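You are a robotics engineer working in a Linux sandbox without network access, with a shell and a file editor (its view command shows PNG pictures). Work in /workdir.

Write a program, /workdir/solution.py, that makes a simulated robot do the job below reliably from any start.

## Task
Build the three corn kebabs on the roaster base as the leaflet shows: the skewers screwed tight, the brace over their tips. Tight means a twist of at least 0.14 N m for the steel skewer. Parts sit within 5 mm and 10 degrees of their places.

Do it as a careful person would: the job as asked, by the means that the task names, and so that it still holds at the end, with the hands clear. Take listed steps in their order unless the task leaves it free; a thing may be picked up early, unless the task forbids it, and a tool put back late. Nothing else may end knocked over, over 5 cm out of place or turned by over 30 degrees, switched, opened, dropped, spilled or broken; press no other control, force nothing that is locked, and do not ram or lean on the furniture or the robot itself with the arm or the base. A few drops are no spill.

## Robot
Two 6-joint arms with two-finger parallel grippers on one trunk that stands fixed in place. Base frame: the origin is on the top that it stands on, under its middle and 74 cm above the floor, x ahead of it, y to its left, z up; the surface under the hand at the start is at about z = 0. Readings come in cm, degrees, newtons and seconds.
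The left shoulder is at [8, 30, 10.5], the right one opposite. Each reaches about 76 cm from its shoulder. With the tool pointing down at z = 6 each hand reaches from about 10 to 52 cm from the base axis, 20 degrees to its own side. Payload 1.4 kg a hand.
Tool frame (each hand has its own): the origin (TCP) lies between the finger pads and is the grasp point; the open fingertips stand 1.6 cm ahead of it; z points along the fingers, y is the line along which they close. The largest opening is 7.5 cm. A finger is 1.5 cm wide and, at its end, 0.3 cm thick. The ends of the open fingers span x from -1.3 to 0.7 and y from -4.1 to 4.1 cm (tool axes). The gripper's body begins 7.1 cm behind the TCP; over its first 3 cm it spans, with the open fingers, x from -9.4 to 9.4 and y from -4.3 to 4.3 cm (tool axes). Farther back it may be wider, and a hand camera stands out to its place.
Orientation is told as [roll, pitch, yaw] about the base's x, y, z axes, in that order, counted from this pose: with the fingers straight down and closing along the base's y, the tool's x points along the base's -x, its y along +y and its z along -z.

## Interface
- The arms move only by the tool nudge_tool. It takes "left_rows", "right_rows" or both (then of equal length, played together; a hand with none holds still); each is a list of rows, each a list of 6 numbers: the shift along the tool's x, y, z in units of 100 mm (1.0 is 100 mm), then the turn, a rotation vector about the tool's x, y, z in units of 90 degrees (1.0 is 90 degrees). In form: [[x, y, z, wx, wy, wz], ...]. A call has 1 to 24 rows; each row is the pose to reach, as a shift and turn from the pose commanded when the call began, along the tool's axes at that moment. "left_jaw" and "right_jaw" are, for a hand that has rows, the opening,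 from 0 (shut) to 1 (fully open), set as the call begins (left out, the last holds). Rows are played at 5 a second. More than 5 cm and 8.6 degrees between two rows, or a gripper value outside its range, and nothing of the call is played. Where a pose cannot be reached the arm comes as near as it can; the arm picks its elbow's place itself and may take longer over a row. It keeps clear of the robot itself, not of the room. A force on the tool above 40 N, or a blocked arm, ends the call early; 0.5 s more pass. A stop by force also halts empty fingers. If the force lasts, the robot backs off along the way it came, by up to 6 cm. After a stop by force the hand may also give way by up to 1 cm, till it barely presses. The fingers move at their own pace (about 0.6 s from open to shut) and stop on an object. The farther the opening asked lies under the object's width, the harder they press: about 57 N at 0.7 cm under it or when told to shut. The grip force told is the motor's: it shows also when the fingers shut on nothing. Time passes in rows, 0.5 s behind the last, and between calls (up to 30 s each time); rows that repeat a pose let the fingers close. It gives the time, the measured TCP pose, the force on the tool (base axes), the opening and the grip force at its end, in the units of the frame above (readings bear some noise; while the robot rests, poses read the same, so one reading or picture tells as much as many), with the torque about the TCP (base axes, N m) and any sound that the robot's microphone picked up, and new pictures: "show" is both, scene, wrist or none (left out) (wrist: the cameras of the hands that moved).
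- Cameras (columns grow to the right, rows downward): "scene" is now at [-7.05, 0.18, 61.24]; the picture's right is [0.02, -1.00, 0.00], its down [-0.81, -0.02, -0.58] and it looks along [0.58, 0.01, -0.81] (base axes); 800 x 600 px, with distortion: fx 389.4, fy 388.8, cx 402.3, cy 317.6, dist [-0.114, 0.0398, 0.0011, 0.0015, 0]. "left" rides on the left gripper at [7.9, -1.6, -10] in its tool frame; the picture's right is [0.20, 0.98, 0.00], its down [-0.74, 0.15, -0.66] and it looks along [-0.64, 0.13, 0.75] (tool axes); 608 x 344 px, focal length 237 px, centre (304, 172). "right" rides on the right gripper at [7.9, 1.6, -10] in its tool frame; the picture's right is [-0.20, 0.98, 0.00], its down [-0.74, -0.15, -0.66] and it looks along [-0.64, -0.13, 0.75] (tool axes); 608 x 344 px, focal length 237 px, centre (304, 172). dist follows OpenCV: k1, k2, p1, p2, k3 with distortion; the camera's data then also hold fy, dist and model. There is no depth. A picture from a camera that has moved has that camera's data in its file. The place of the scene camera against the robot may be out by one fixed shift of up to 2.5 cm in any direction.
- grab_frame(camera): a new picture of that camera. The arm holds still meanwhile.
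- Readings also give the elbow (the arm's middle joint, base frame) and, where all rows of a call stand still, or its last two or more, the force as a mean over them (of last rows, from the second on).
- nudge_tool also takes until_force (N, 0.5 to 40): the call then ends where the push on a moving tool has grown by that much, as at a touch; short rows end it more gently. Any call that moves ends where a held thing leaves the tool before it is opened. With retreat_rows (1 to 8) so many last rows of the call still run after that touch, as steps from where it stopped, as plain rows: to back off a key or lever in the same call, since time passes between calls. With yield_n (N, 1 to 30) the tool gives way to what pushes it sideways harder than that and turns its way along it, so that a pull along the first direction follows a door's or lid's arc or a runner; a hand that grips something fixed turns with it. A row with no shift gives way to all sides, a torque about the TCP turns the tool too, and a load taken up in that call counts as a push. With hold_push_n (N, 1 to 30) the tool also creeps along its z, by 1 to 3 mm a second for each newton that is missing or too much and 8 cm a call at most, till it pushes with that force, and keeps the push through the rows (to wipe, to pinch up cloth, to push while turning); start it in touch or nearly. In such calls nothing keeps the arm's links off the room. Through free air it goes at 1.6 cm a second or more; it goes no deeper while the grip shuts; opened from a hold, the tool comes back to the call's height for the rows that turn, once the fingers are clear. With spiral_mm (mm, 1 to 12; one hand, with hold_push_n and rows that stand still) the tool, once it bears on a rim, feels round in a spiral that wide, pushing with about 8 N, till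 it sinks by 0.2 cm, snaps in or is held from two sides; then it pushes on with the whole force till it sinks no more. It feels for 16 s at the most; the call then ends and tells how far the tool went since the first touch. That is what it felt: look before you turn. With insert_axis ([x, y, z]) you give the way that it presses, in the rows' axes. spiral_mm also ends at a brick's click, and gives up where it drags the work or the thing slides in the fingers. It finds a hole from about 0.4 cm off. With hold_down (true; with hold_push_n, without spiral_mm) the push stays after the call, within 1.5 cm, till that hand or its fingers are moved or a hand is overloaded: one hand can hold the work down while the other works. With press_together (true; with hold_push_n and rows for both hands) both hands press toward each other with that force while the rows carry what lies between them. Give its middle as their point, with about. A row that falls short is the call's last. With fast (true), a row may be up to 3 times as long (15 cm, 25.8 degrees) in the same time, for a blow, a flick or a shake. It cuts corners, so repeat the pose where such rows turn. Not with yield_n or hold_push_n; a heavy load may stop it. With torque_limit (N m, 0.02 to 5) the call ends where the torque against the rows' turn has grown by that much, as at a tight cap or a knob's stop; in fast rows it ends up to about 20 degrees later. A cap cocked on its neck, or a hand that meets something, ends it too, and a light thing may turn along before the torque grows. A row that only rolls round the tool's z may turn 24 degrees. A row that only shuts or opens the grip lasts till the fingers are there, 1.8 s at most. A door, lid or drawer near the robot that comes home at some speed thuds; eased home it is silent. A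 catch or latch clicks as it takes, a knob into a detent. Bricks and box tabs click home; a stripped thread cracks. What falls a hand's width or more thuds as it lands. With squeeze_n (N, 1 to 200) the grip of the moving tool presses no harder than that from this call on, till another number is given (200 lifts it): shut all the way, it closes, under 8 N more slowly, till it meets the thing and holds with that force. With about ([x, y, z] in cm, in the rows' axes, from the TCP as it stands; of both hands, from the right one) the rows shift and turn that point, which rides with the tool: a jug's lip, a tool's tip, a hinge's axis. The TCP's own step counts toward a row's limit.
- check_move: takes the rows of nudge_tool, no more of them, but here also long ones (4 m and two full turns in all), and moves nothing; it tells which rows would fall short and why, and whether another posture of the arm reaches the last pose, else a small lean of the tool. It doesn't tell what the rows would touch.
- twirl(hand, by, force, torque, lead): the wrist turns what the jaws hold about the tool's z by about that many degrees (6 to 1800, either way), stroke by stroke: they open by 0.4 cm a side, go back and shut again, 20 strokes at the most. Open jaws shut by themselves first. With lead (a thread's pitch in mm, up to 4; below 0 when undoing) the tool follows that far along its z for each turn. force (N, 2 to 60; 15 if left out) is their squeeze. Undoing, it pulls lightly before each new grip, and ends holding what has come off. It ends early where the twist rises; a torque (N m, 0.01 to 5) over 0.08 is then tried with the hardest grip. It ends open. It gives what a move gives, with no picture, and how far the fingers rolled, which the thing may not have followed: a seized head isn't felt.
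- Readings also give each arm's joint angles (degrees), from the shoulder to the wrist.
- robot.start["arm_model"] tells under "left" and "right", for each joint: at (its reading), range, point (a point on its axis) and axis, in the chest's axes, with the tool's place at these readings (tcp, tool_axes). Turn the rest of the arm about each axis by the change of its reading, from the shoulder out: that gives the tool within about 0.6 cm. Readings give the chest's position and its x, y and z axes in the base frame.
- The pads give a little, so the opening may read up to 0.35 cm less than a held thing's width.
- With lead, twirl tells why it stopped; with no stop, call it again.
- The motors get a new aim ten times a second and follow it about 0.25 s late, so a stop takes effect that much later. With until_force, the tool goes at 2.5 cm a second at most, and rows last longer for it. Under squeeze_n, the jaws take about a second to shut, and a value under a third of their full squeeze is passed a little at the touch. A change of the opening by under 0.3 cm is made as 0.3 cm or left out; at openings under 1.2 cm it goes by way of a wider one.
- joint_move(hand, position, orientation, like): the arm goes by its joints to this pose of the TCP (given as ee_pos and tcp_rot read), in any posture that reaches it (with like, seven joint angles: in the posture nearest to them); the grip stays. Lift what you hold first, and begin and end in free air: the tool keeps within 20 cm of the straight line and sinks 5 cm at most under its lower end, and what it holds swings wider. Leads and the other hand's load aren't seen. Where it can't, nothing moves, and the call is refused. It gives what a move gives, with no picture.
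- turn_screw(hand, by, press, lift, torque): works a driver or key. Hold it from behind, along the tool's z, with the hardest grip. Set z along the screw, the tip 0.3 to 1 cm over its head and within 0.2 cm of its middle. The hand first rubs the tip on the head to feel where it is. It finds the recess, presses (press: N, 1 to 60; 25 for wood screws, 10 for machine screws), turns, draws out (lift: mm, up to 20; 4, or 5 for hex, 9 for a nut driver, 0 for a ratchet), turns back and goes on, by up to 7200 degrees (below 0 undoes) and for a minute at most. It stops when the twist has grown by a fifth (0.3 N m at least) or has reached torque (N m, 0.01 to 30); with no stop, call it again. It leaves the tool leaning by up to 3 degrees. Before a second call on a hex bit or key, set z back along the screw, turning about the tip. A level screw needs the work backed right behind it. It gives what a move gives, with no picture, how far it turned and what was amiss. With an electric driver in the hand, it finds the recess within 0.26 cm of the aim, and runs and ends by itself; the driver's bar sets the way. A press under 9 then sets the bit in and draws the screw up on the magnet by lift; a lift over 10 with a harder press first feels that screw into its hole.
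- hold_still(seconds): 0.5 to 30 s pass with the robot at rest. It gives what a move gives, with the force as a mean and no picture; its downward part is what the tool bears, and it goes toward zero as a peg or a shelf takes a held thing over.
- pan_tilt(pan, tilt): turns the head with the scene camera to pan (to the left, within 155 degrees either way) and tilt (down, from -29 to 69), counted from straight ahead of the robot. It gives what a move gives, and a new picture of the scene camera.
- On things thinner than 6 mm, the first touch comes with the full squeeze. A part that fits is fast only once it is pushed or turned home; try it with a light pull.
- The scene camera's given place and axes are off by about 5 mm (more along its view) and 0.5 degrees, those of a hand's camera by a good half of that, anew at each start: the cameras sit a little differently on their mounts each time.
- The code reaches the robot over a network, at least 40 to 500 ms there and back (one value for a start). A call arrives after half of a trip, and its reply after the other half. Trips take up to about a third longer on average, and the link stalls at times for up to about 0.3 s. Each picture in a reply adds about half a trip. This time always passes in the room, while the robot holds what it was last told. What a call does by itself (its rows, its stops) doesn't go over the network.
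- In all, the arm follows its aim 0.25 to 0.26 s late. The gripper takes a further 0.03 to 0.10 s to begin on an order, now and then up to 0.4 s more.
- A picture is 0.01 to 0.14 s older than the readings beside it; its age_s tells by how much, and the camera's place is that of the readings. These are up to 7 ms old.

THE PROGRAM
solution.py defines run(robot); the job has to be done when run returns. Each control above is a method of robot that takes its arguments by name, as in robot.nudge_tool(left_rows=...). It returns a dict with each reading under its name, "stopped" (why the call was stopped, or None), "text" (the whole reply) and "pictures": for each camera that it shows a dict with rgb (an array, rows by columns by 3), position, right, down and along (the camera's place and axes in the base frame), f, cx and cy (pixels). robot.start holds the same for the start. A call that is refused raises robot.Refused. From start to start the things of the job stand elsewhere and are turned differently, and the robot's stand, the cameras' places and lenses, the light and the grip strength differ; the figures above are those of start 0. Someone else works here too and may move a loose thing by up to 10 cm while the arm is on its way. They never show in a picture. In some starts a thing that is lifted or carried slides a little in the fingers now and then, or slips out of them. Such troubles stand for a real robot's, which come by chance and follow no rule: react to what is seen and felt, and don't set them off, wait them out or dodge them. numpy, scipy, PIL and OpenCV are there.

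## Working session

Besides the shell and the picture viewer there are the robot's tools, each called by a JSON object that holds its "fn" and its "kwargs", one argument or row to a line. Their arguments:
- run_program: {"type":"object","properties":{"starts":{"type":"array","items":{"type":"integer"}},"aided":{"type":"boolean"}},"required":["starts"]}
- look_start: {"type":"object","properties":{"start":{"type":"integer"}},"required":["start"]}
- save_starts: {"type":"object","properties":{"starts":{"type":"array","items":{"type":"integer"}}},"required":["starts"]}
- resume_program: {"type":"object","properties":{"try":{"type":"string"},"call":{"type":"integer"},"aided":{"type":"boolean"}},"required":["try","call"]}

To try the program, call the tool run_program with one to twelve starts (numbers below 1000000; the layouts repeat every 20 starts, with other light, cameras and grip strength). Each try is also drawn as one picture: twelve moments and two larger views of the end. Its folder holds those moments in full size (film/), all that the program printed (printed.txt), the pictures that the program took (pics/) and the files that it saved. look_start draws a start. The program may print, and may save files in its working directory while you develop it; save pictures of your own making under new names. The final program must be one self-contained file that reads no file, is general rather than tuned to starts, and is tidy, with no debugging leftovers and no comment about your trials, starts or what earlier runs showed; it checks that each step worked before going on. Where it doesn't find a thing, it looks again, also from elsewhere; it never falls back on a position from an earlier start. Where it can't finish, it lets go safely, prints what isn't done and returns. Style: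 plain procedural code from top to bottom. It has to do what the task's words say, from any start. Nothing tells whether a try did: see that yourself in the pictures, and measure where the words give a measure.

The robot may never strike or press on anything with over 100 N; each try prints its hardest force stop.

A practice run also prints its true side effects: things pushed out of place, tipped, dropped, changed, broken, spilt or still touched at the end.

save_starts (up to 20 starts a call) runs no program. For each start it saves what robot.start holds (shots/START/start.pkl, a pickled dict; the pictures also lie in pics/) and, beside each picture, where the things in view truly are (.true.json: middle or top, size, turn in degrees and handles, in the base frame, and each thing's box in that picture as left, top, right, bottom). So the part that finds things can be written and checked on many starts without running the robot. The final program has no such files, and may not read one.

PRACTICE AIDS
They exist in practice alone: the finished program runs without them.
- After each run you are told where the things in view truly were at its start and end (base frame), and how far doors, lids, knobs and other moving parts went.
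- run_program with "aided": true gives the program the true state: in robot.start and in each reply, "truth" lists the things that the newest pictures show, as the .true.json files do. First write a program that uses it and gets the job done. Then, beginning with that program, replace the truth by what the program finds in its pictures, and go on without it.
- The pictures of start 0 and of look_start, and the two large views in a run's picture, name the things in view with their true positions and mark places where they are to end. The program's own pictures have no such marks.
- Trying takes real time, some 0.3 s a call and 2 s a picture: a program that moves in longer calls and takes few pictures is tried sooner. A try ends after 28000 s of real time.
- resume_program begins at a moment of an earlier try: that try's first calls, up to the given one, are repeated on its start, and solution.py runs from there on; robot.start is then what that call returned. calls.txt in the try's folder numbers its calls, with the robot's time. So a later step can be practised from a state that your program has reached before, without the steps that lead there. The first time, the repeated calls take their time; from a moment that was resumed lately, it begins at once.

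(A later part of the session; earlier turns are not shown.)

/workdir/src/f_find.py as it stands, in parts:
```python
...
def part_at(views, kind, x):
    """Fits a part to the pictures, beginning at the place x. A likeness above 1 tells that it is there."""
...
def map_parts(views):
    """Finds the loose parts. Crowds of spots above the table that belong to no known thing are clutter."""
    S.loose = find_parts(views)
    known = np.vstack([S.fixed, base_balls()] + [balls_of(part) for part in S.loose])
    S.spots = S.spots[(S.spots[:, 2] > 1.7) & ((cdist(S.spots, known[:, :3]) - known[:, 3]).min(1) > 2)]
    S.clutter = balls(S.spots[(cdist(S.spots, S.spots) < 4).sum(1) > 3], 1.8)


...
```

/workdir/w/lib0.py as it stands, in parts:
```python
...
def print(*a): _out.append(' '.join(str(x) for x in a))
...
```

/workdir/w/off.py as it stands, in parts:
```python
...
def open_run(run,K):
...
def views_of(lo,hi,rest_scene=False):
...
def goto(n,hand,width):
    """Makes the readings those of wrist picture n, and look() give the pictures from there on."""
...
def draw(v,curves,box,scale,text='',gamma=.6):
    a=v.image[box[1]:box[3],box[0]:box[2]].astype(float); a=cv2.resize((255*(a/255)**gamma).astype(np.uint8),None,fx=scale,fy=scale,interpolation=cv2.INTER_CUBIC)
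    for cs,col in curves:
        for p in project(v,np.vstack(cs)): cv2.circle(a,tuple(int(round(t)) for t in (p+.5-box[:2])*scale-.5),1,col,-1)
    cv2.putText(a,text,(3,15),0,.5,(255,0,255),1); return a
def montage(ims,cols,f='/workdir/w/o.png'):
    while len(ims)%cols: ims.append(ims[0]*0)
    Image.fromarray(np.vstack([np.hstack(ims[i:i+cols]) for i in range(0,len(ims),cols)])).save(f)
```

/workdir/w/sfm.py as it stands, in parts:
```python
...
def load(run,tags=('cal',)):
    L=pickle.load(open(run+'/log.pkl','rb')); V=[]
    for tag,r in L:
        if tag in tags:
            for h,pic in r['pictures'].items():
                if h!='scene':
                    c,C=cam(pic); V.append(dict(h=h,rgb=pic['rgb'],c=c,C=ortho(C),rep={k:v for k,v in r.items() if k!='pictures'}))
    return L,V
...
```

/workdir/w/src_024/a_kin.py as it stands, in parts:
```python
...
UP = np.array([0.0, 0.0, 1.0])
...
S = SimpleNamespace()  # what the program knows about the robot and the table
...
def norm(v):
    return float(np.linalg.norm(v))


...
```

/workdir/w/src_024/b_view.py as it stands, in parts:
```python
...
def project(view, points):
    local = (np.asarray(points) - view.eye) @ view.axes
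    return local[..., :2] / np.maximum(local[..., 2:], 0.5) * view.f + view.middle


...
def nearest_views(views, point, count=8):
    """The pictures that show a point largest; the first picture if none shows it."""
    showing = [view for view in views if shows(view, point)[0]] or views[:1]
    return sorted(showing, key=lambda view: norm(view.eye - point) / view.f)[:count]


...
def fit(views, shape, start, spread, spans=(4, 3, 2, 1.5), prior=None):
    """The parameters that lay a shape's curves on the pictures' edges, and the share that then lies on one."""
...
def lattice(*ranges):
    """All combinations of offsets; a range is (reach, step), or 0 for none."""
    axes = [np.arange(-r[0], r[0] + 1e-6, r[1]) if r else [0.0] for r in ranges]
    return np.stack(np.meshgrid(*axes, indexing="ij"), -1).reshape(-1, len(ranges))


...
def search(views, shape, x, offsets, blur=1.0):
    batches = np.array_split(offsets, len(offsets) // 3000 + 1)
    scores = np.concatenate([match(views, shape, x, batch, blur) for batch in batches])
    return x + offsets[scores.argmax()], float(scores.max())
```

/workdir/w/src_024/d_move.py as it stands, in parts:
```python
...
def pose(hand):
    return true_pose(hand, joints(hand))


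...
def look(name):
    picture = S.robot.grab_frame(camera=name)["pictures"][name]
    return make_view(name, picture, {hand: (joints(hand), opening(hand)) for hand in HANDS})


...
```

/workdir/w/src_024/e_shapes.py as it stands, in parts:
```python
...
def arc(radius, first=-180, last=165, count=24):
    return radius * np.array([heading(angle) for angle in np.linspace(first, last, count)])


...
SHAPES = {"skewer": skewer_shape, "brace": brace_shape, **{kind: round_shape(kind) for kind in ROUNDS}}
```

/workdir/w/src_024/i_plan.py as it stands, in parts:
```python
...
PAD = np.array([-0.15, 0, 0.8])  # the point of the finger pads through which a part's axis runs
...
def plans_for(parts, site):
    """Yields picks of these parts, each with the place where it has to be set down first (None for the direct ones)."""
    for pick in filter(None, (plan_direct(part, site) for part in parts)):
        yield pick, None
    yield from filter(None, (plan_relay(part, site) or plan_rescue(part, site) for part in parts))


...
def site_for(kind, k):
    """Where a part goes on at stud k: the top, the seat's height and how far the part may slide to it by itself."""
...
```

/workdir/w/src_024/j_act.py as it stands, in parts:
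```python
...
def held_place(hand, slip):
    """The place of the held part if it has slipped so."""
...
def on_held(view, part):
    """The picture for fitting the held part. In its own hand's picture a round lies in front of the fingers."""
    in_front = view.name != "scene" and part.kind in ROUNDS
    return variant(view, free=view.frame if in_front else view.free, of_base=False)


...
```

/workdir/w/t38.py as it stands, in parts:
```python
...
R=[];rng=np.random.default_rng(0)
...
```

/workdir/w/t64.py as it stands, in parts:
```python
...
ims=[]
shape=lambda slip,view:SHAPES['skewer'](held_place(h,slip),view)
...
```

View /workdir/w/o.png

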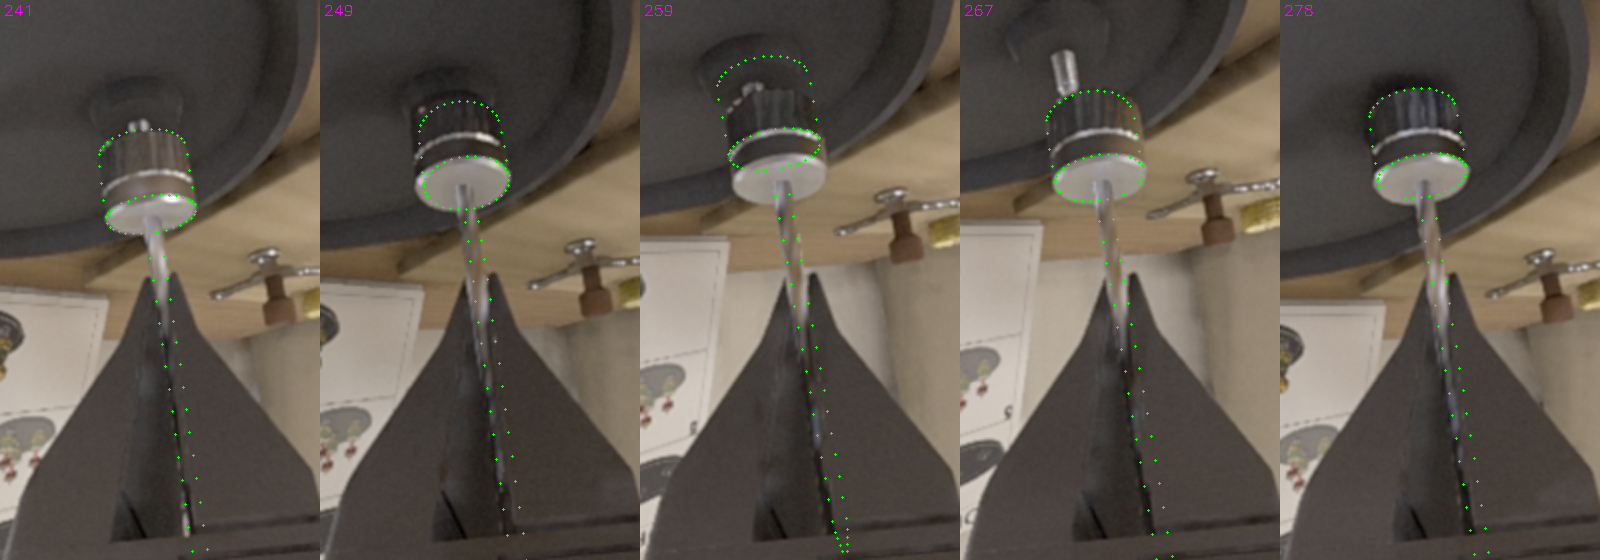

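```bash
cd /workdir && cat > w/t65.py <<'E'
exec(open('/workdir/w/t64.py').read().split('for n in')[0])
for n in (241,249,259,267,278):
    goto(n,h,.35); v=on_held(look(h),part); R=[]
    for a in np.arange(-1.5,1.6,.5):
      for slide in np.arange(-2.4,1.3,.6):
        for ang in range(-36,37,6):
            g,sc=search([v],shape,np.r_[a,0,slide,0,ang,0],lattice(0,0,(.3,.06),0,(3,.75),0),1.5); R.append((sc,g))
    R.sort(key=lambda r:-r[0]); F=[(fit([v],shape,g,[.7,.08,1,2,20,3],prior=np.zeros(6)),sc,g) for sc,g in R[:12]]
    F.sort(key=lambda f:-f[0][1])
    for (sl,sh),sc,g in F[:3]: print(n,'from',g[[0,2,4]],'%.2f'%sc,'->',sl,'%.2f'%sh,held_place(h,sl))
    ims.append(draw(v,[(shape(F[0][0][0],v),(0,255,0))],np.array([220,0,380,280]),2,str(n)))
    print('    pose',pose(h)[0],pose(h)[1][:,2], 'pad',pose(h)[0]+pose(h)[1]@PAD)
montage(ims,5)
E
python3 w/t65.py
```

```text
[ 42.26 -20.92   1.28   0.33   0.06   0.  ]
241 from [ 0.5  -0.12  3.  ] 0.20 -> [-0.03  0.   -0.02 -0.26 -0.87 -0.03] 0.87 [33.36  9.43  3.    1.51  1.19 40.29]
241 from [0.   0.06 3.  ] 0.19 -> [-0.03  0.   -0.02 -0.26 -0.89 -0.03] 0.87 [33.36  9.43  3.    1.5   1.17 40.29]
241 from [ 0.   -0.06 -2.25] 0.22 -> [-0.02  0.01 -0.02 -0.32 -0.93 -0.03] 0.86 [33.37  9.44  3.    1.43  1.18 40.28]
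    pose [33.21  9.18  8.08] [ 0.42  0.51 -0.75] pad [33.62  9.68  7.58]
249 from [-0.5  -0.78 -3.  ] 0.19 -> [-0.9  -0.01 -0.62 -0.82 -7.53  0.05] 0.71 [33.33  9.55  2.32 -4.39 -4.53 40.3 ]
249 from [-0.5  -0.84 -6.  ] 0.20 -> [-0.89 -0.01 -0.63 -0.78 -7.55  0.1 ] 0.71 [33.33  9.56  2.31 -4.36 -4.57 40.35]
249 from [-1.5  -0.3  -8.25] 0.21 -> [-0.9  -0.01 -0.63 -0.76 -7.56  0.13] 0.71 [33.33  9.56  2.32 -4.35 -4.59 40.38]
    pose [33.19  9.46  8.08] [ 0.43  0.53 -0.73] pad [33.61  9.97  7.6 ]
259 from [-1.5  -0.42 -1.5 ] 0.20 -> [-0.85 -0.02 -0.73 -0.83 -2.47  0.34] 0.78 [33.59 10.28  2.27 -5.91 -8.52 40.83]
259 from [-1.5 -0.3 -9. ] 0.17 -> [-0.8  -0.02 -0.77 -1.19 -2.63  0.32] 0.74 [33.66 10.32  2.24 -6.29 -8.43 40.78]
259 from [-0.5  -0.9  -2.25] 0.18 -> [-0.66 -0.04 -0.86 -1.13 -3.59  0.71] 0.72 [33.84 10.5   2.19 -6.85 -9.21 41.16]
    pose [33.23  9.73  8.04] [ 0.49  0.62 -0.61] pad [33.68 10.29  7.67]
267 from [-1.5  -0.36 -6.  ] 0.18 -> [-0.78 -0.03 -0.77 -0.49 -2.79  0.64] 0.77 [33.45 10.18  3.51 -6.32 -9.87 41.2 ]
267 from [-1.5  -0.3  -6.75] 0.17 -> [-0.77 -0.03 -0.79 -0.55 -2.88  0.65] 0.76 [33.48 10.2   3.5  -6.43 -9.91 41.2 ]
267 from [-1.5  -0.36 -3.  ] 0.17 -> [-0.74 -0.03 -0.8  -0.71 -3.    0.65] 0.75 [33.52 10.22  3.49 -6.64 -9.9  41.19]
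    pose [32.99  9.44  9.3 ] [ 0.49  0.63 -0.6 ] pad [33.44 10.02  8.94]
278 from [-1.   -0.66  3.  ] 0.20 -> [-0.75  0.01 -0.79 -0.97 -3.29 -0.27] 0.72 [32.68  9.29  1.27  0.22 -3.67 40.  ]
278 from [-1.5  -0.36 -4.5 ] 0.21 -> [-0.75  0.01 -0.79 -0.96 -3.27 -0.26] 0.72 [32.68  9.29  1.27  0.24 -3.66 40.  ]
278 from [-0.5 -0.9 -1.5] 0.23 -> [-0.75  0.01 -0.79 -0.96 -3.32 -0.27] 0.72 [32.68  9.29  1.27  0.21 -3.7  40.  ]
    pose [32.9   9.12  7.14] [ 0.41  0.56 -0.72] pad [33.31  9.64  6.67]
```

View /workdir/w/o.png

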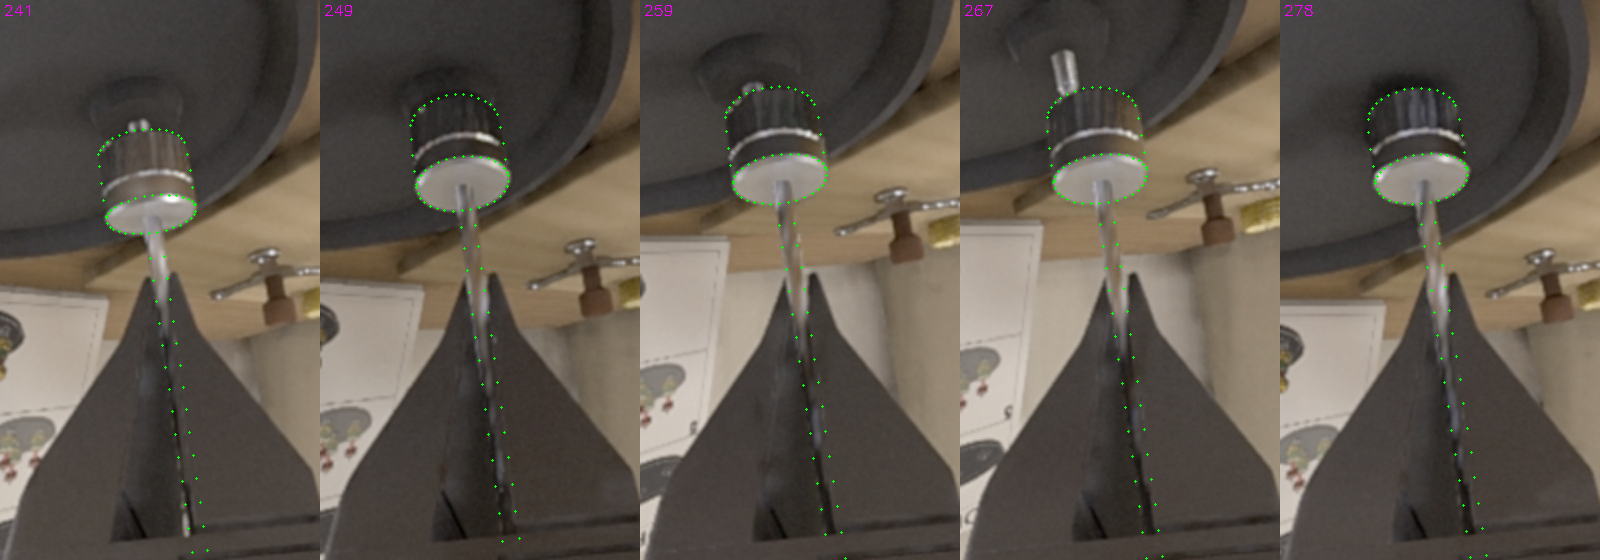

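```bash
cd /workdir && grep -n "#dev" src/j_act.py | cut -c1-220; grep -h "held" runs/019_start49/out.txt | head -3; python3 - <<'E'
import glob,re,numpy as np,collections
D=collections.defaultdict(list); low=[]
for f in sorted(glob.glob('/workdir/runs/01[89]_*/out.txt')+glob.glob('/workdir/runs/022_*/out.txt')):
    L=[]
    for l in open(f):
        if l.startswith('    held'):
            k=l.split()[1]; m=re.search(r'share \[?([\d. ,]+)',l)
            if not m: continue
            s=max(float(t) for t in re.findall(r'\d\.\d*',m[1])); D[k].append(s)
            if s<.5: L.append((k[:2],int(re.search(r' n (\d+)',l)[1]),s))
    if L: low.append((f.split('/')[3],L))
for k,v in D.items(): print(k,len(v),np.percentile(v,[1,5,10,25,50,90]).round(2))
for d,L in low: print(d,len(L),L[:6])
E
```

```text
24:    note("    sight", kind, "n", S.robot.n, found - x, "share", share, hole_shows(view, kind, found), true_of(kind, found))  #dev
25:    show([view], SHAPES[kind], found)  #dev
75:    show([view], shape, fits[np.argmax(scores)][0])  #dev
90:    note("    held", part.kind, "n", S.robot.n, "slip", part.slip, "share", max(f[1] for f in fits), "at", x, true_of(part.kind, x))  #dev
99:    note("    base", base - S.base, before, share)  #dev
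101:        note("    BASE MOVED")  #dev
123:    shares = [fit([view], shape, p, np.eye(12)[0] * 1e-3, (1.5,))[1] for view in views]  #dev
127:    note("    site", p, "shares", np.array(shares), "off", x[:3] - top)  #dev
128:    show(views, shape, p)  #dev
149:    note("take", part.kind, hand, pick.x, "pitch", round(np.degrees(np.arccos(-pick.grasp[1][2, 2]))), "n", S.robot.n, "t", S.reply["time"])  #dev
163:    note("    width", width)  #dev
201:    note("    press", held_place(hand, S.held[hand].slip)[:3] - top, force(hand))  #dev
233:        note("    no way out")  #dev
246:    note("mount", part.kind, k, site.top, "low", plan.low, "n", S.robot.n)  #dev
253:    note("    low", held_place(hand, part.slip), force(hand))  #dev
265:    note("put down", part.kind, x, "n", S.robot.n)  #dev
305:    note("turn", hand, plan.yaws[[0, -1]], "n", S.robot.n, "t", S.reply["time"])  #dev
313:            note("    width", opening(hand))  #dev
315:        held = opening(hand)  #dev
321:        note("    stroke", held, bool(stopped), 5 * at, torque(hand), force(hand))  #dev
    held skewer n 79 slip [ 0.03 -0.   -0.03  0.35  0.    0.05] share 0.896 [0.88 0.88 0.88 0.74 0.89] at [ 42.09 -13.24   1.24   0.31  -0.42   0.05] true-est [ 0.08 -0.01  0.01]
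    held skewer n 81 slip [ 0.03 -0.   -0.03  0.14  0.27  0.1 ] share 0.948 [0.95 0.93 0.92 0.92 0.77] at [ 41.64 -13.52   3.73   1.58   0.37   0.15] true-est [-0.03  0.08 -0.07]
    held skewer n 84 slip [ 0.03  0.   -0.03  0.1  -0.44  0.05] share 0.762 [0.76 0.76 0.76 0.76 0.76] at [41.37  5.38  4.63  0.58  0.43 19.97] true-est [ 0.06 -0.03 -0.08]
skewer 632 [0.6  0.66 0.69 0.74 0.8  0.93]
corn 1104 [0.51 0.57 0.59 0.64 0.68 0.78]
zucchini 480 [0.63 0.7  0.73 0.78 0.84 0.91]
sausage 522 [0.63 0.67 0.7  0.76 0.82 0.92]
brace 183 [0.54 0.58 0.6  0.66 0.8  0.9 ]
018_start26 1 [('sk', 387, 0.488)]
019_start21 1 [('co', 716, 0.497)]
019_start27 1 [('co', 845, 0.48)]
019_start38 1 [('co', 927, 0.495)]
022_start40 2 [('sa', 813, 0.485), ('co', 1030, 0.428)]
022_start41 1 [('sk', 290, 0.468)]
022_start47 1 [('co', 500, 0.344)]
022_start48 1 [('co', 709, 0.495)]
```

```bash
cd /workdir && sleep 200; cat /tmp/bash_jobs.1000/7d14f7340dde/rc; ls w/cal/J*.pkl | wc -l; cat > w/t66.py <<'E'
import pickle,glob,re,numpy as np
from types import SimpleNamespace
np.set_printoptions(precision=1,suppress=True,linewidth=200)
R=sorted(((int(re.search(r'J(\d+)',f)[1])) for f in glob.glob('/workdir/w/cal/J*.pkl')),key=lambda k:(k%20,k))
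for K in R:
    J=pickle.load(open(f'/workdir/w/cal/J{K}.pkl','rb')); F=J['fixed'][J['fixed'][:,3]==2]
    print('%2d %2d'%(K%20,K),'leaf',F[:,:3].mean(0),'boards',*J['boards'],'clut',len(J['clutter']),'parts',len(J['loose']))
E
python3 w/t66.py
```

```text
41
 0 20 leaf [57.8 -1.  13.1] boards [33.1 25.6  0.1 13.4 12. ] [ 30.5 -26.5   2.7  12.4  11.9] clut 95 parts 16
 0 40 leaf [57.8 -0.9 13.1] boards [33.1 25.6  0.1 13.3 12. ] [ 30.4 -26.5   2.9  12.3  11.9] clut 84 parts 16
 0 80 leaf [57.8 -1.  13.1] boards [33.1 25.6 -0.1 13.3 11.9] [ 30.4 -26.6   2.7  12.4  11.9] clut 92 parts 16
 1 21 leaf [63.4  9.  13.1] boards [37.  35.9 -3.5 13.4 11.9] [ 36.3 -17.    3.   12.3  11.9] clut 104 parts 16
 4 24 leaf [62.8  9.  13.1] boards [36.9 34.9  0.  13.4 11.9] [ 39.7 -17.3   0.1  12.4  11.9] clut 89 parts 16
 4 84 leaf [62.8  9.1 13.2] boards [36.9 34.9  0.1 13.4 11.9] [ 39.8 -17.2   0.1  12.4  11.9] clut 117 parts 16
 5 25 leaf [63.4 -2.9 13.1] boards [37.5 27.3  1.7 13.4 12. ] [ 35.9 -26.4  -0.1  12.4  11.9] clut 87 parts 16
 5 85 leaf [63.5 -2.8 13.1] boards [37.6 27.4  1.4 13.4 12. ] [ 35.9 -26.5  -0.   12.3  11.9] clut 80 parts 16
 6 26 leaf [58.  21.  13.1] boards [31.9 45.   0.  13.4 12. ] [30.9 -6.5  0.  12.4 11.9] clut 91 parts 16
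 7 27 leaf [62.7 -2.4 13.1] boards [36.7 19.9  0.2 13.4 12. ] [ 34.8 -32.    3.6  12.3  11.9] clut 83 parts 16
 7 67 leaf [62.6 -2.5 13.1] boards [36.7 19.8  0.1 13.4 11.9] [ 34.9 -32.1   3.6  12.4  11.9] clut 86 parts 16
 7 87 leaf [62.7 -2.5 13.1] boards [36.8 19.8  0.1 13.4 11.9] [ 34.8 -32.1   3.7  12.4  11.9] clut 87 parts 16
 8 28 leaf [62.7 -1.  13.1] boards [35.8 26.2  0.2 13.4 12. ] [ 37.6 -26.1 -10.2  12.4  11.9] clut 92 parts 16
 8 68 leaf [62.8 -0.9 13.2] boards [35.7 26.3  0.3 13.4 12. ] [ 37.7 -26.  -10.2  12.3  11.9] clut 102 parts 16
 9 29 leaf [62.9  2.2 13.1] boards [36.9 30.   0.2 13.4 11.9] [ 34.3 -21.1   1.1  12.4  11.9] clut 87 parts 16
 9 49 leaf [62.8  2.  13.2] boards [36.8 29.9 -0.  13.4 11.9] [ 34.2 -21.3   1.   12.4  11.9] clut 65 parts 16
 9 69 leaf [62.8  2.2 13.1] boards [36.9 30.  -0.  13.4 11.9] [ 34.3 -21.1   1.2  12.4  11.9] clut 87 parts 16
10 30 leaf [63.7 15.1 13.1] boards [37.  39.1 -3.6 13.4 11.9] [ 35.5 -12.4   3.8  12.4  11.9] clut 112 parts 16
10 50 leaf [63.6 15.2 13.1] boards [37.1 39.  -3.6 13.3 11.9] [ 35.4 -12.4   3.8  12.4  11.9] clut 116 parts 16
10 70 leaf [63.6 15.1 13.2] boards [37.1 39.  -3.5 13.4 11.9] [ 35.5 -12.4   3.7  12.4  12. ] clut 105 parts 16
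11 31 leaf [63.4 13.7 13.1] boards [36.9 40.  -0.  13.4 11.9] [ 36.  -11.5  -0.   12.4  11.9] clut 120 parts 16
11 51 leaf [63.3 13.7 13.1] boards [36.9 39.9 -0.  13.4 11.9] [ 35.9 -11.5  -0.1  12.4  11.9] clut 110 parts 16
11 71 leaf [63.4 13.7 13.1] boards [36.9 40.  -0.1 13.4 11.9] [ 35.9 -11.5   0.   12.4  11.9] clut 124 parts 16
12 32 leaf [64.1 -6.4 13.1] boards [36.8 19.9 -0.1 13.4 12. ] [ 35.9 -31.5   0.   12.4  11.9] clut 73 parts 16
12 52 leaf [64.1 -6.4 13.2] boards [36.9 20.  -0.1 13.5 11.9] [ 36.  -31.4  -0.   12.4  11.9] clut 66 parts 16
12 72 leaf [64.2 -6.5 13.1] boards [36.9 19.9  0.1 13.4 12. ] [ 36.  -31.6   0.   12.4  11.9] clut 90 parts 16
13 33 leaf [62.9  9.1 13.2] boards [37.  35.   0.1 13.5 12. ] [ 36.4 -17.    2.1  12.4  11.9] clut 122 parts 16
13 73 leaf [62.9  9.  13.2] boards [37.  35.   0.  13.5 12. ] [ 36.4 -17.    2.1  12.4  11.9] clut 103 parts 16
14 34 leaf [64.3 13.9 13.2] boards [35.6 39.9  0.  12.1 11.9] [ 36.1 -11.5   0.1  12.3  11.9] clut 85 parts 16
14 54 leaf [64.2 14.1 13.1] boards [36.8 40.   0.1 13.4 11.9] [ 36.  -11.4   0.2  12.3  11.9] clut 85 parts 16
14 74 leaf [64.3 14.  13.1] boards [36.8 40.   0.1 13.4 11.9] [ 36.  -11.5   0.1  12.4  11.9] clut 135 parts 16
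15 35 leaf [63.9 -6.6 13.2] boards [36.7 19.7  0.1 13.4 11.9] [ 36.  -31.8   0.3  12.5  11.9] clut 69 parts 16
15 55 leaf [63.9 -6.5 13.1] boards [36.7 19.6  0.2 13.4 11.9] [ 36.1 -31.8   0.3  12.4  11.9] clut 69 parts 16
16 36 leaf [62.8  9.  13.1] boards [38.2 36.  -1.8 13.4 11.9] [ 35.1 -15.9  -0.4  12.4  11.9] clut 104 parts 16
16 56 leaf [62.7  9.  13.1] boards [38.2 36.  -1.8 13.4 11.9] [ 35.2 -15.9  -0.4  12.4  11.9] clut 133 parts 16
17 37 leaf [58.5  6.3 13.1] boards [31.9 29.9  0.1 13.4 12. ] [ 32.5 -20.9   1.2  12.3  11.9] clut 109 parts 16
17 57 leaf [58.6  6.3 13.1] boards [31.9 29.9  0.1 13.4 12. ] [ 32.5 -21.1   0.8  12.4  11.9] clut 121 parts 16
18 38 leaf [58.1  8.6 13.1] boards [31.8 34.7 -0.  13.4 12. ] [ 31.  -16.6   0.1  12.4  11.9] clut 120 parts 16
18 58 leaf [58.   8.6 13.1] boards [31.7 34.7  0.2 13.4 11.9] [ 31.  -16.7   0.1  12.4  11.9] clut 108 parts 16
19 39 leaf [57.4  8.5 13.1] boards [31.8 34.8 -0.1 13.4 11.9] [ 30.5 -15.6  -0.1  12.4  11.9] clut 91 parts 16
19 59 leaf [57.4  8.5 13.1] boards [31.9 34.9  0.1 13.3 11.9] [ 30.4 -15.6  -0.1  12.4  11.9] clut 109 parts 16
19 79 leaf [57.4  8.5 13.1] boards [31.8 34.9 -0.  13.4 11.9] [ 30.4 -15.5  -0.1  12.4  11.9] clut 118 parts 16cat: /tmp/bash_jobs.1000/7d14f7340dde/rc: No such file or directory
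```

```bash
cd /workdir
sed -n '/^def find_skewers/,/^def wanted/p' src/f_find.py; sed -n '58,93p' src/j_act.py; cat w/dump1.py | head -40; cat > w/t67.py <<'E'
exec(open('/workdir/w/off.py').read())
np.set_printoptions(precision=2,suppress=True,linewidth=200)
K='69'; open_run('027',K); J=pickle.load(open(f'/workdir/w/cal/J{K}.pkl','rb'))
S.fault,S.base,S.boards,S.fixed,S.loose,S.spots,S.clutter=[J[k] for k in('fault','base','boards','fixed','loose','left','clutter')]
S.stacks[0]=['skewer']; S.loose=[p for p in S.loose if p.kind!='skewer' or p.x[1]<-25]
V=views_of(288,351); map_parts(V); print([(p.x,round(p.merit,2)) for p in S.loose if p.kind=='skewer'])
c=np.array([33.,9.,1.]); near=nearest_views(V,c+UP,8)
best=max((part_at(near,'skewer',np.r_[search(near,SHAPES['skewer'],np.r_[c,l],lattice((1.5,.15),(1.5,.15),(.4,.2),0,0,0))[0]]) for l in np.vstack([np.zeros(3),arc(6,0,300,6),arc(12,0,330,12),arc(18,0,330,12)])),key=lambda p:p.merit); print(best)
ims=[]
for v in near:
    px=project(v,best.x[None,:3]+3*UP)[0].astype(int); b=np.clip(px-70,0,[v.image.shape[1]-140,v.image.shape[0]-140]); ims.append(draw(v,[(SHAPES['skewer'](best.x,v),(0,255,0))],np.r_[b,b+140],2.5,str(v.n)))
montage(ims,4)
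allowed_loosely=lambda *a,**k:True; allowed=lambda *a,**k:True
S.loose=[p for p in S.loose if norm(p.x[:2]-c[:2])>3]+[best]
print('plan',next(plans_for([best],site_for('skewer',1)),None))
E
python3 w/t67.py
```

```text
def find_skewers(views, parts):
    """Skewers that stand show as upright lines in all pictures."""
    feet = lattice((30, 0.3), (66, 0.3), 0) + [35, 0, 0]
    votes, seen = np.zeros(len(feet)), np.zeros(len(feet))
    for view in views:
        visible = shows(view, feet + 5 * UP)
        if visible.any():
            votes[visible] += lie_along([view], feet[visible, None] + np.outer([4.5, 7, 9.5, 12], UP), UP, 2)
        seen += visible
    for foot in peaks(feet, votes / (seen + 3), 2, 0.12, 10):
        near = nearest_views(views, foot + 4 * UP)
        x, _ = search(near, rod_shape, np.r_[foot, 0, 0, 0], lattice((0.5, 0.1), (0.5, 0.1), 0, 0, 0, 0))
        add_best(parts, [part_at(near, "skewer", np.r_[x[:2], height, 0, 0, 0]) for height in (0, BOARD)])


def thin_lines(view):
    """The picture with nothing left in it but thin lines and specks."""
    bright = cv2.morphologyEx(view.image, cv2.MORPH_TOPHAT, np.ones((9, 9)))
    dark = cv2.morphologyEx(view.image, cv2.MORPH_BLACKHAT, np.ones((9, 9)))
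    return variant(view, image=np.maximum(bright, dark))


def low_lines(views):
    """The middles and directions of thin straight things just above the table, best first.
    The ends of each straight edge in a picture are put at the heights at which the other pictures agree."""
    heights = (lattice((1.2, 0.3), (1.2, 0.3), 0) + 1.6)[:, :2]
    pieces = []
    for view in views:
        found = cv2.createLineSegmentDetector().detect(cv2.cvtColor(view.image, cv2.COLOR_RGB2GRAY))[0]
        for pixels in np.reshape(() if found is None else found, (-1, 2, 2)):
            ends = at_height(view, pixels, 1.6)
            if 4 < norm(ends[1] - ends[0]) < 12 and on_table(ends).all() and shows(view, ends).all():
                pieces.append(at_height(view, pixels, heights[..., None]))
    if not pieces:
        return []
    starts, ends = np.moveaxis(pieces, 2, 0)
    votes, seen = np.zeros(starts.shape[:2]), np.zeros(len(starts))
    for view in views:
        visible = shows(view, (starts + ends).mean(1) / 2)
        if visible.any():
            points = np.linspace(starts[visible], ends[visible], 6, axis=2)
            votes[visible] += lie_along([thin_lines(view)], points, unit(ends - starts)[visible, :, None], 1.5)
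        seen += visible
    best = np.arange(len(votes)), votes.argmax(1)
    directions = unit(ends - starts)[best]
    lines = np.c_[(starts + ends)[best] / 2, 5 * directions * np.sign(directions[:, 1:2])]
    return [(row[:3], row[3:] / 5) for row in peaks(lines, votes[best] / (seen + 3), 2.5, 0.15, 24)]


def find_fallen(views, parts):
    """Skewers that lie are thin lines with a nut at one end."""
    guesses = []
    for point, direction in low_lines(views):
        near, slides = nearest_views(views, point), np.outer(np.arange(-0.75, 0.8, 0.15), np.r_[direction, 0, 0, 0])
        tries = [search(near, skewer_shape, place_along(point - back * axis, axis), slides, 1.5)
                 for axis in (direction, -direction) for back in np.arange(4, 12, 1.5)]
        for x, _ in sorted(tries, key=lambda found: -found[1])[:2]:
            x, _ = search(near, skewer_shape, x, lattice(*[(0.45, 0.15)] * 3, (3, 3), (3, 3), 0), 1.5)
            guesses.append(part_at(near, "skewer", x))
    S.gl = guesses  #dev
    for guess in sorted(guesses, key=lambda guess: -guess.merit):
        if missing(parts, "skewer", guess.merit):
            add_best(parts, [guess])


def wanted(kind):
    return view


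def fit_slip(hand, view, slides):
    """The slip that best fits a picture if the part has slid by about one of these lengths, and the share that fits."""
    part = S.held[hand]

    def shape(slip, view):
        return SHAPES[part.kind](held_place(hand, slip), view)

    offsets = lattice(0, 0, (0.3, 0.06), 0, (3, 0.75), 0)
    tries = [search([view], shape, np.r_[part.slip[:2], slide, 0, angle, 0], offsets, 1.5)
             for slide in slides for angle in range(-24, 25, 6)]
    guesses = [part.slip, np.zeros(6)] + [guess for guess, _ in sorted(tries, key=lambda found: -found[1])[:3]]
    fits = [fit([view], shape, guess, SLIP_SPREAD, prior=np.zeros(6)) for guess in guesses]
    scores = [share + hole_shows(view, part.kind, held_place(hand, slip)) - 0.1 * min(abs(slip[2] - part.slip[2]), 0.6)
              for slip, share in fits]
    show([view], shape, fits[np.argmax(scores)][0])  #dev
    return fits[np.argmax(scores)]


def see_held(hand, view):
    """Measures how the held part sits in the fingers; gives its place. A skewer can slide a long way."""
    part = S.held[hand]
    if not holds(hand):
        raise Trouble(f"the {part.kind} has slipped out of the fingers")
    view = on_held(view, part)
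    fits = [fit_slip(hand, view, np.arange(-2.4, 1, 0.6) + part.slip[2] / 2)]
    if part.kind == "skewer" and fits[0][1] < 0.5:
        fits.append(fit_slip(hand, view, np.arange(-9, -2, 0.6)))
    part.slip = max(fits, key=lambda found: found[1])[0]
    x = held_place(hand, part.slip)
    note("    held", part.kind, "n", S.robot.n, "slip", part.slip, "share", max(f[1] for f in fits), "at", x, true_of(part.kind, x))  #dev
    part.grasp = grasp_on(hand, x)
    return x

exec(open('/workdir/w/rp.py').read())
import pickle,copy
for name in sys.argv[1:]:
    out=[]
    def hook(ns):
        S=ns['S'];old=ns['see_held'];olds=ns['sight'];oldm=ns['map_table']
        def st(**kw):
            n=S.robot.n
            out.append(dict(n=n,both=S.robot.old[n][1].get('camera')=='scene',state=copy.deepcopy({k:getattr(S,k,None) for k in('fault','base','base0','stacks','held','loose','boards','fixed','goal','command')}),reply={k:v for k,v in S.reply.items() if k!='pictures'},caller=sys._getframe(2).f_code.co_name,**kw))
        def see_held(hand,view): st(what='held',hand=hand);return old(hand,view)
        def sight(view,kind,x,reach=.5): st(what='sight',hand=view.name,kind=kind,x=x.copy());return olds(view,kind,x,reach)
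        def map_table(v): oldm(v);S.base0=S.base.copy()
        ns.update(see_held=see_held,sight=sight,map_table=map_table)
    ns=replay(name,hook=hook)
    pickle.dump(out,open('/workdir/w/cal/H%s.pkl'%name,'wb'));print(name,len(out),ns['NOTES'][-2][-80:])
[(array([ 42.48, -28.89,   1.24,  -0.34,  -0.01,   0.  ]), 0.78), (array([ 45.9 , -45.9 ,   3.37, -89.37,  49.94,   0.  ]), 0.51)]
namespace(kind='skewer', x=array([ 32.49,   9.04,   1.05, -10.42, -14.33,   0.  ]), merit=0.6070372970015915, likeness=1.214074594003183)
plan (namespace(hand='left', part=namespace(kind='skewer', x=array([ 32.49,   9.04,   1.05, -10.42, -14.33,   0.  ]), merit=0.6070372970015915, likeness=1.214074594003183), x=array([ 32.49,   9.04,   1.05, -10.42, -14.33,   0.  ]), grasp=(array([0.06, 0.75, 5.1 ]), array([[ 0.  ,  1.  , -0.  ],
       [ 0.72, -0.  , -0.69],
       [-0.69,  0.  , -0.72]])), q=array([-39.17,  -5.12, 125.57,  28.66, -16.99, -49.44]), width=1.4, score=np.float64(1.642835966995078), entry=array([-29.27, -10.36, 126.19,  36.6 , -21.16, -58.99])), None)
```

View /workdir/w/o.png

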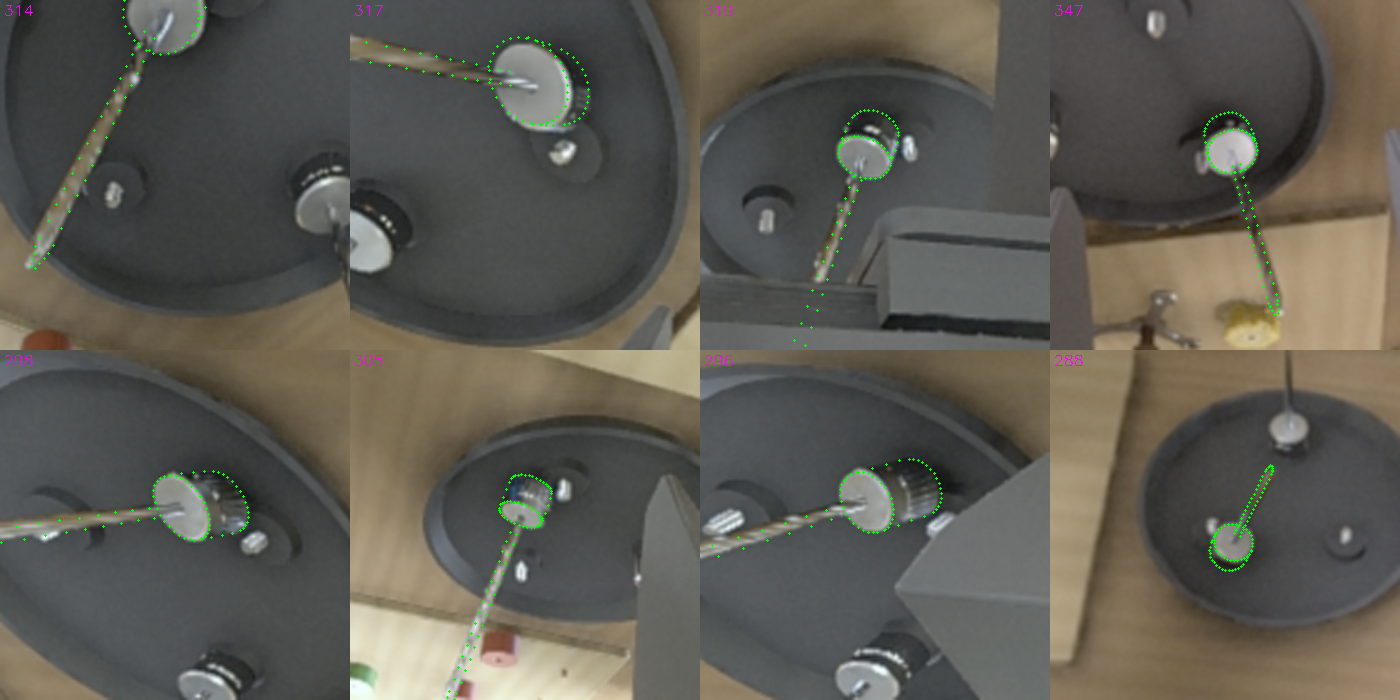

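```bash
cd /workdir && ls && wc -l src/*.py
```

```text
pics
runs
shots
solution.py
src
start0
w
  147 src/a_kin.py
  238 src/b_view.py
  137 src/c_cal.py
  136 src/d_move.py
  121 src/e_shapes.py
  338 src/f_find.py
  192 src/g_room.py
   59 src/h_survey.py
  221 src/i_plan.py
  338 src/j_act.py
   82 src/z_run.py
 2009 total
```

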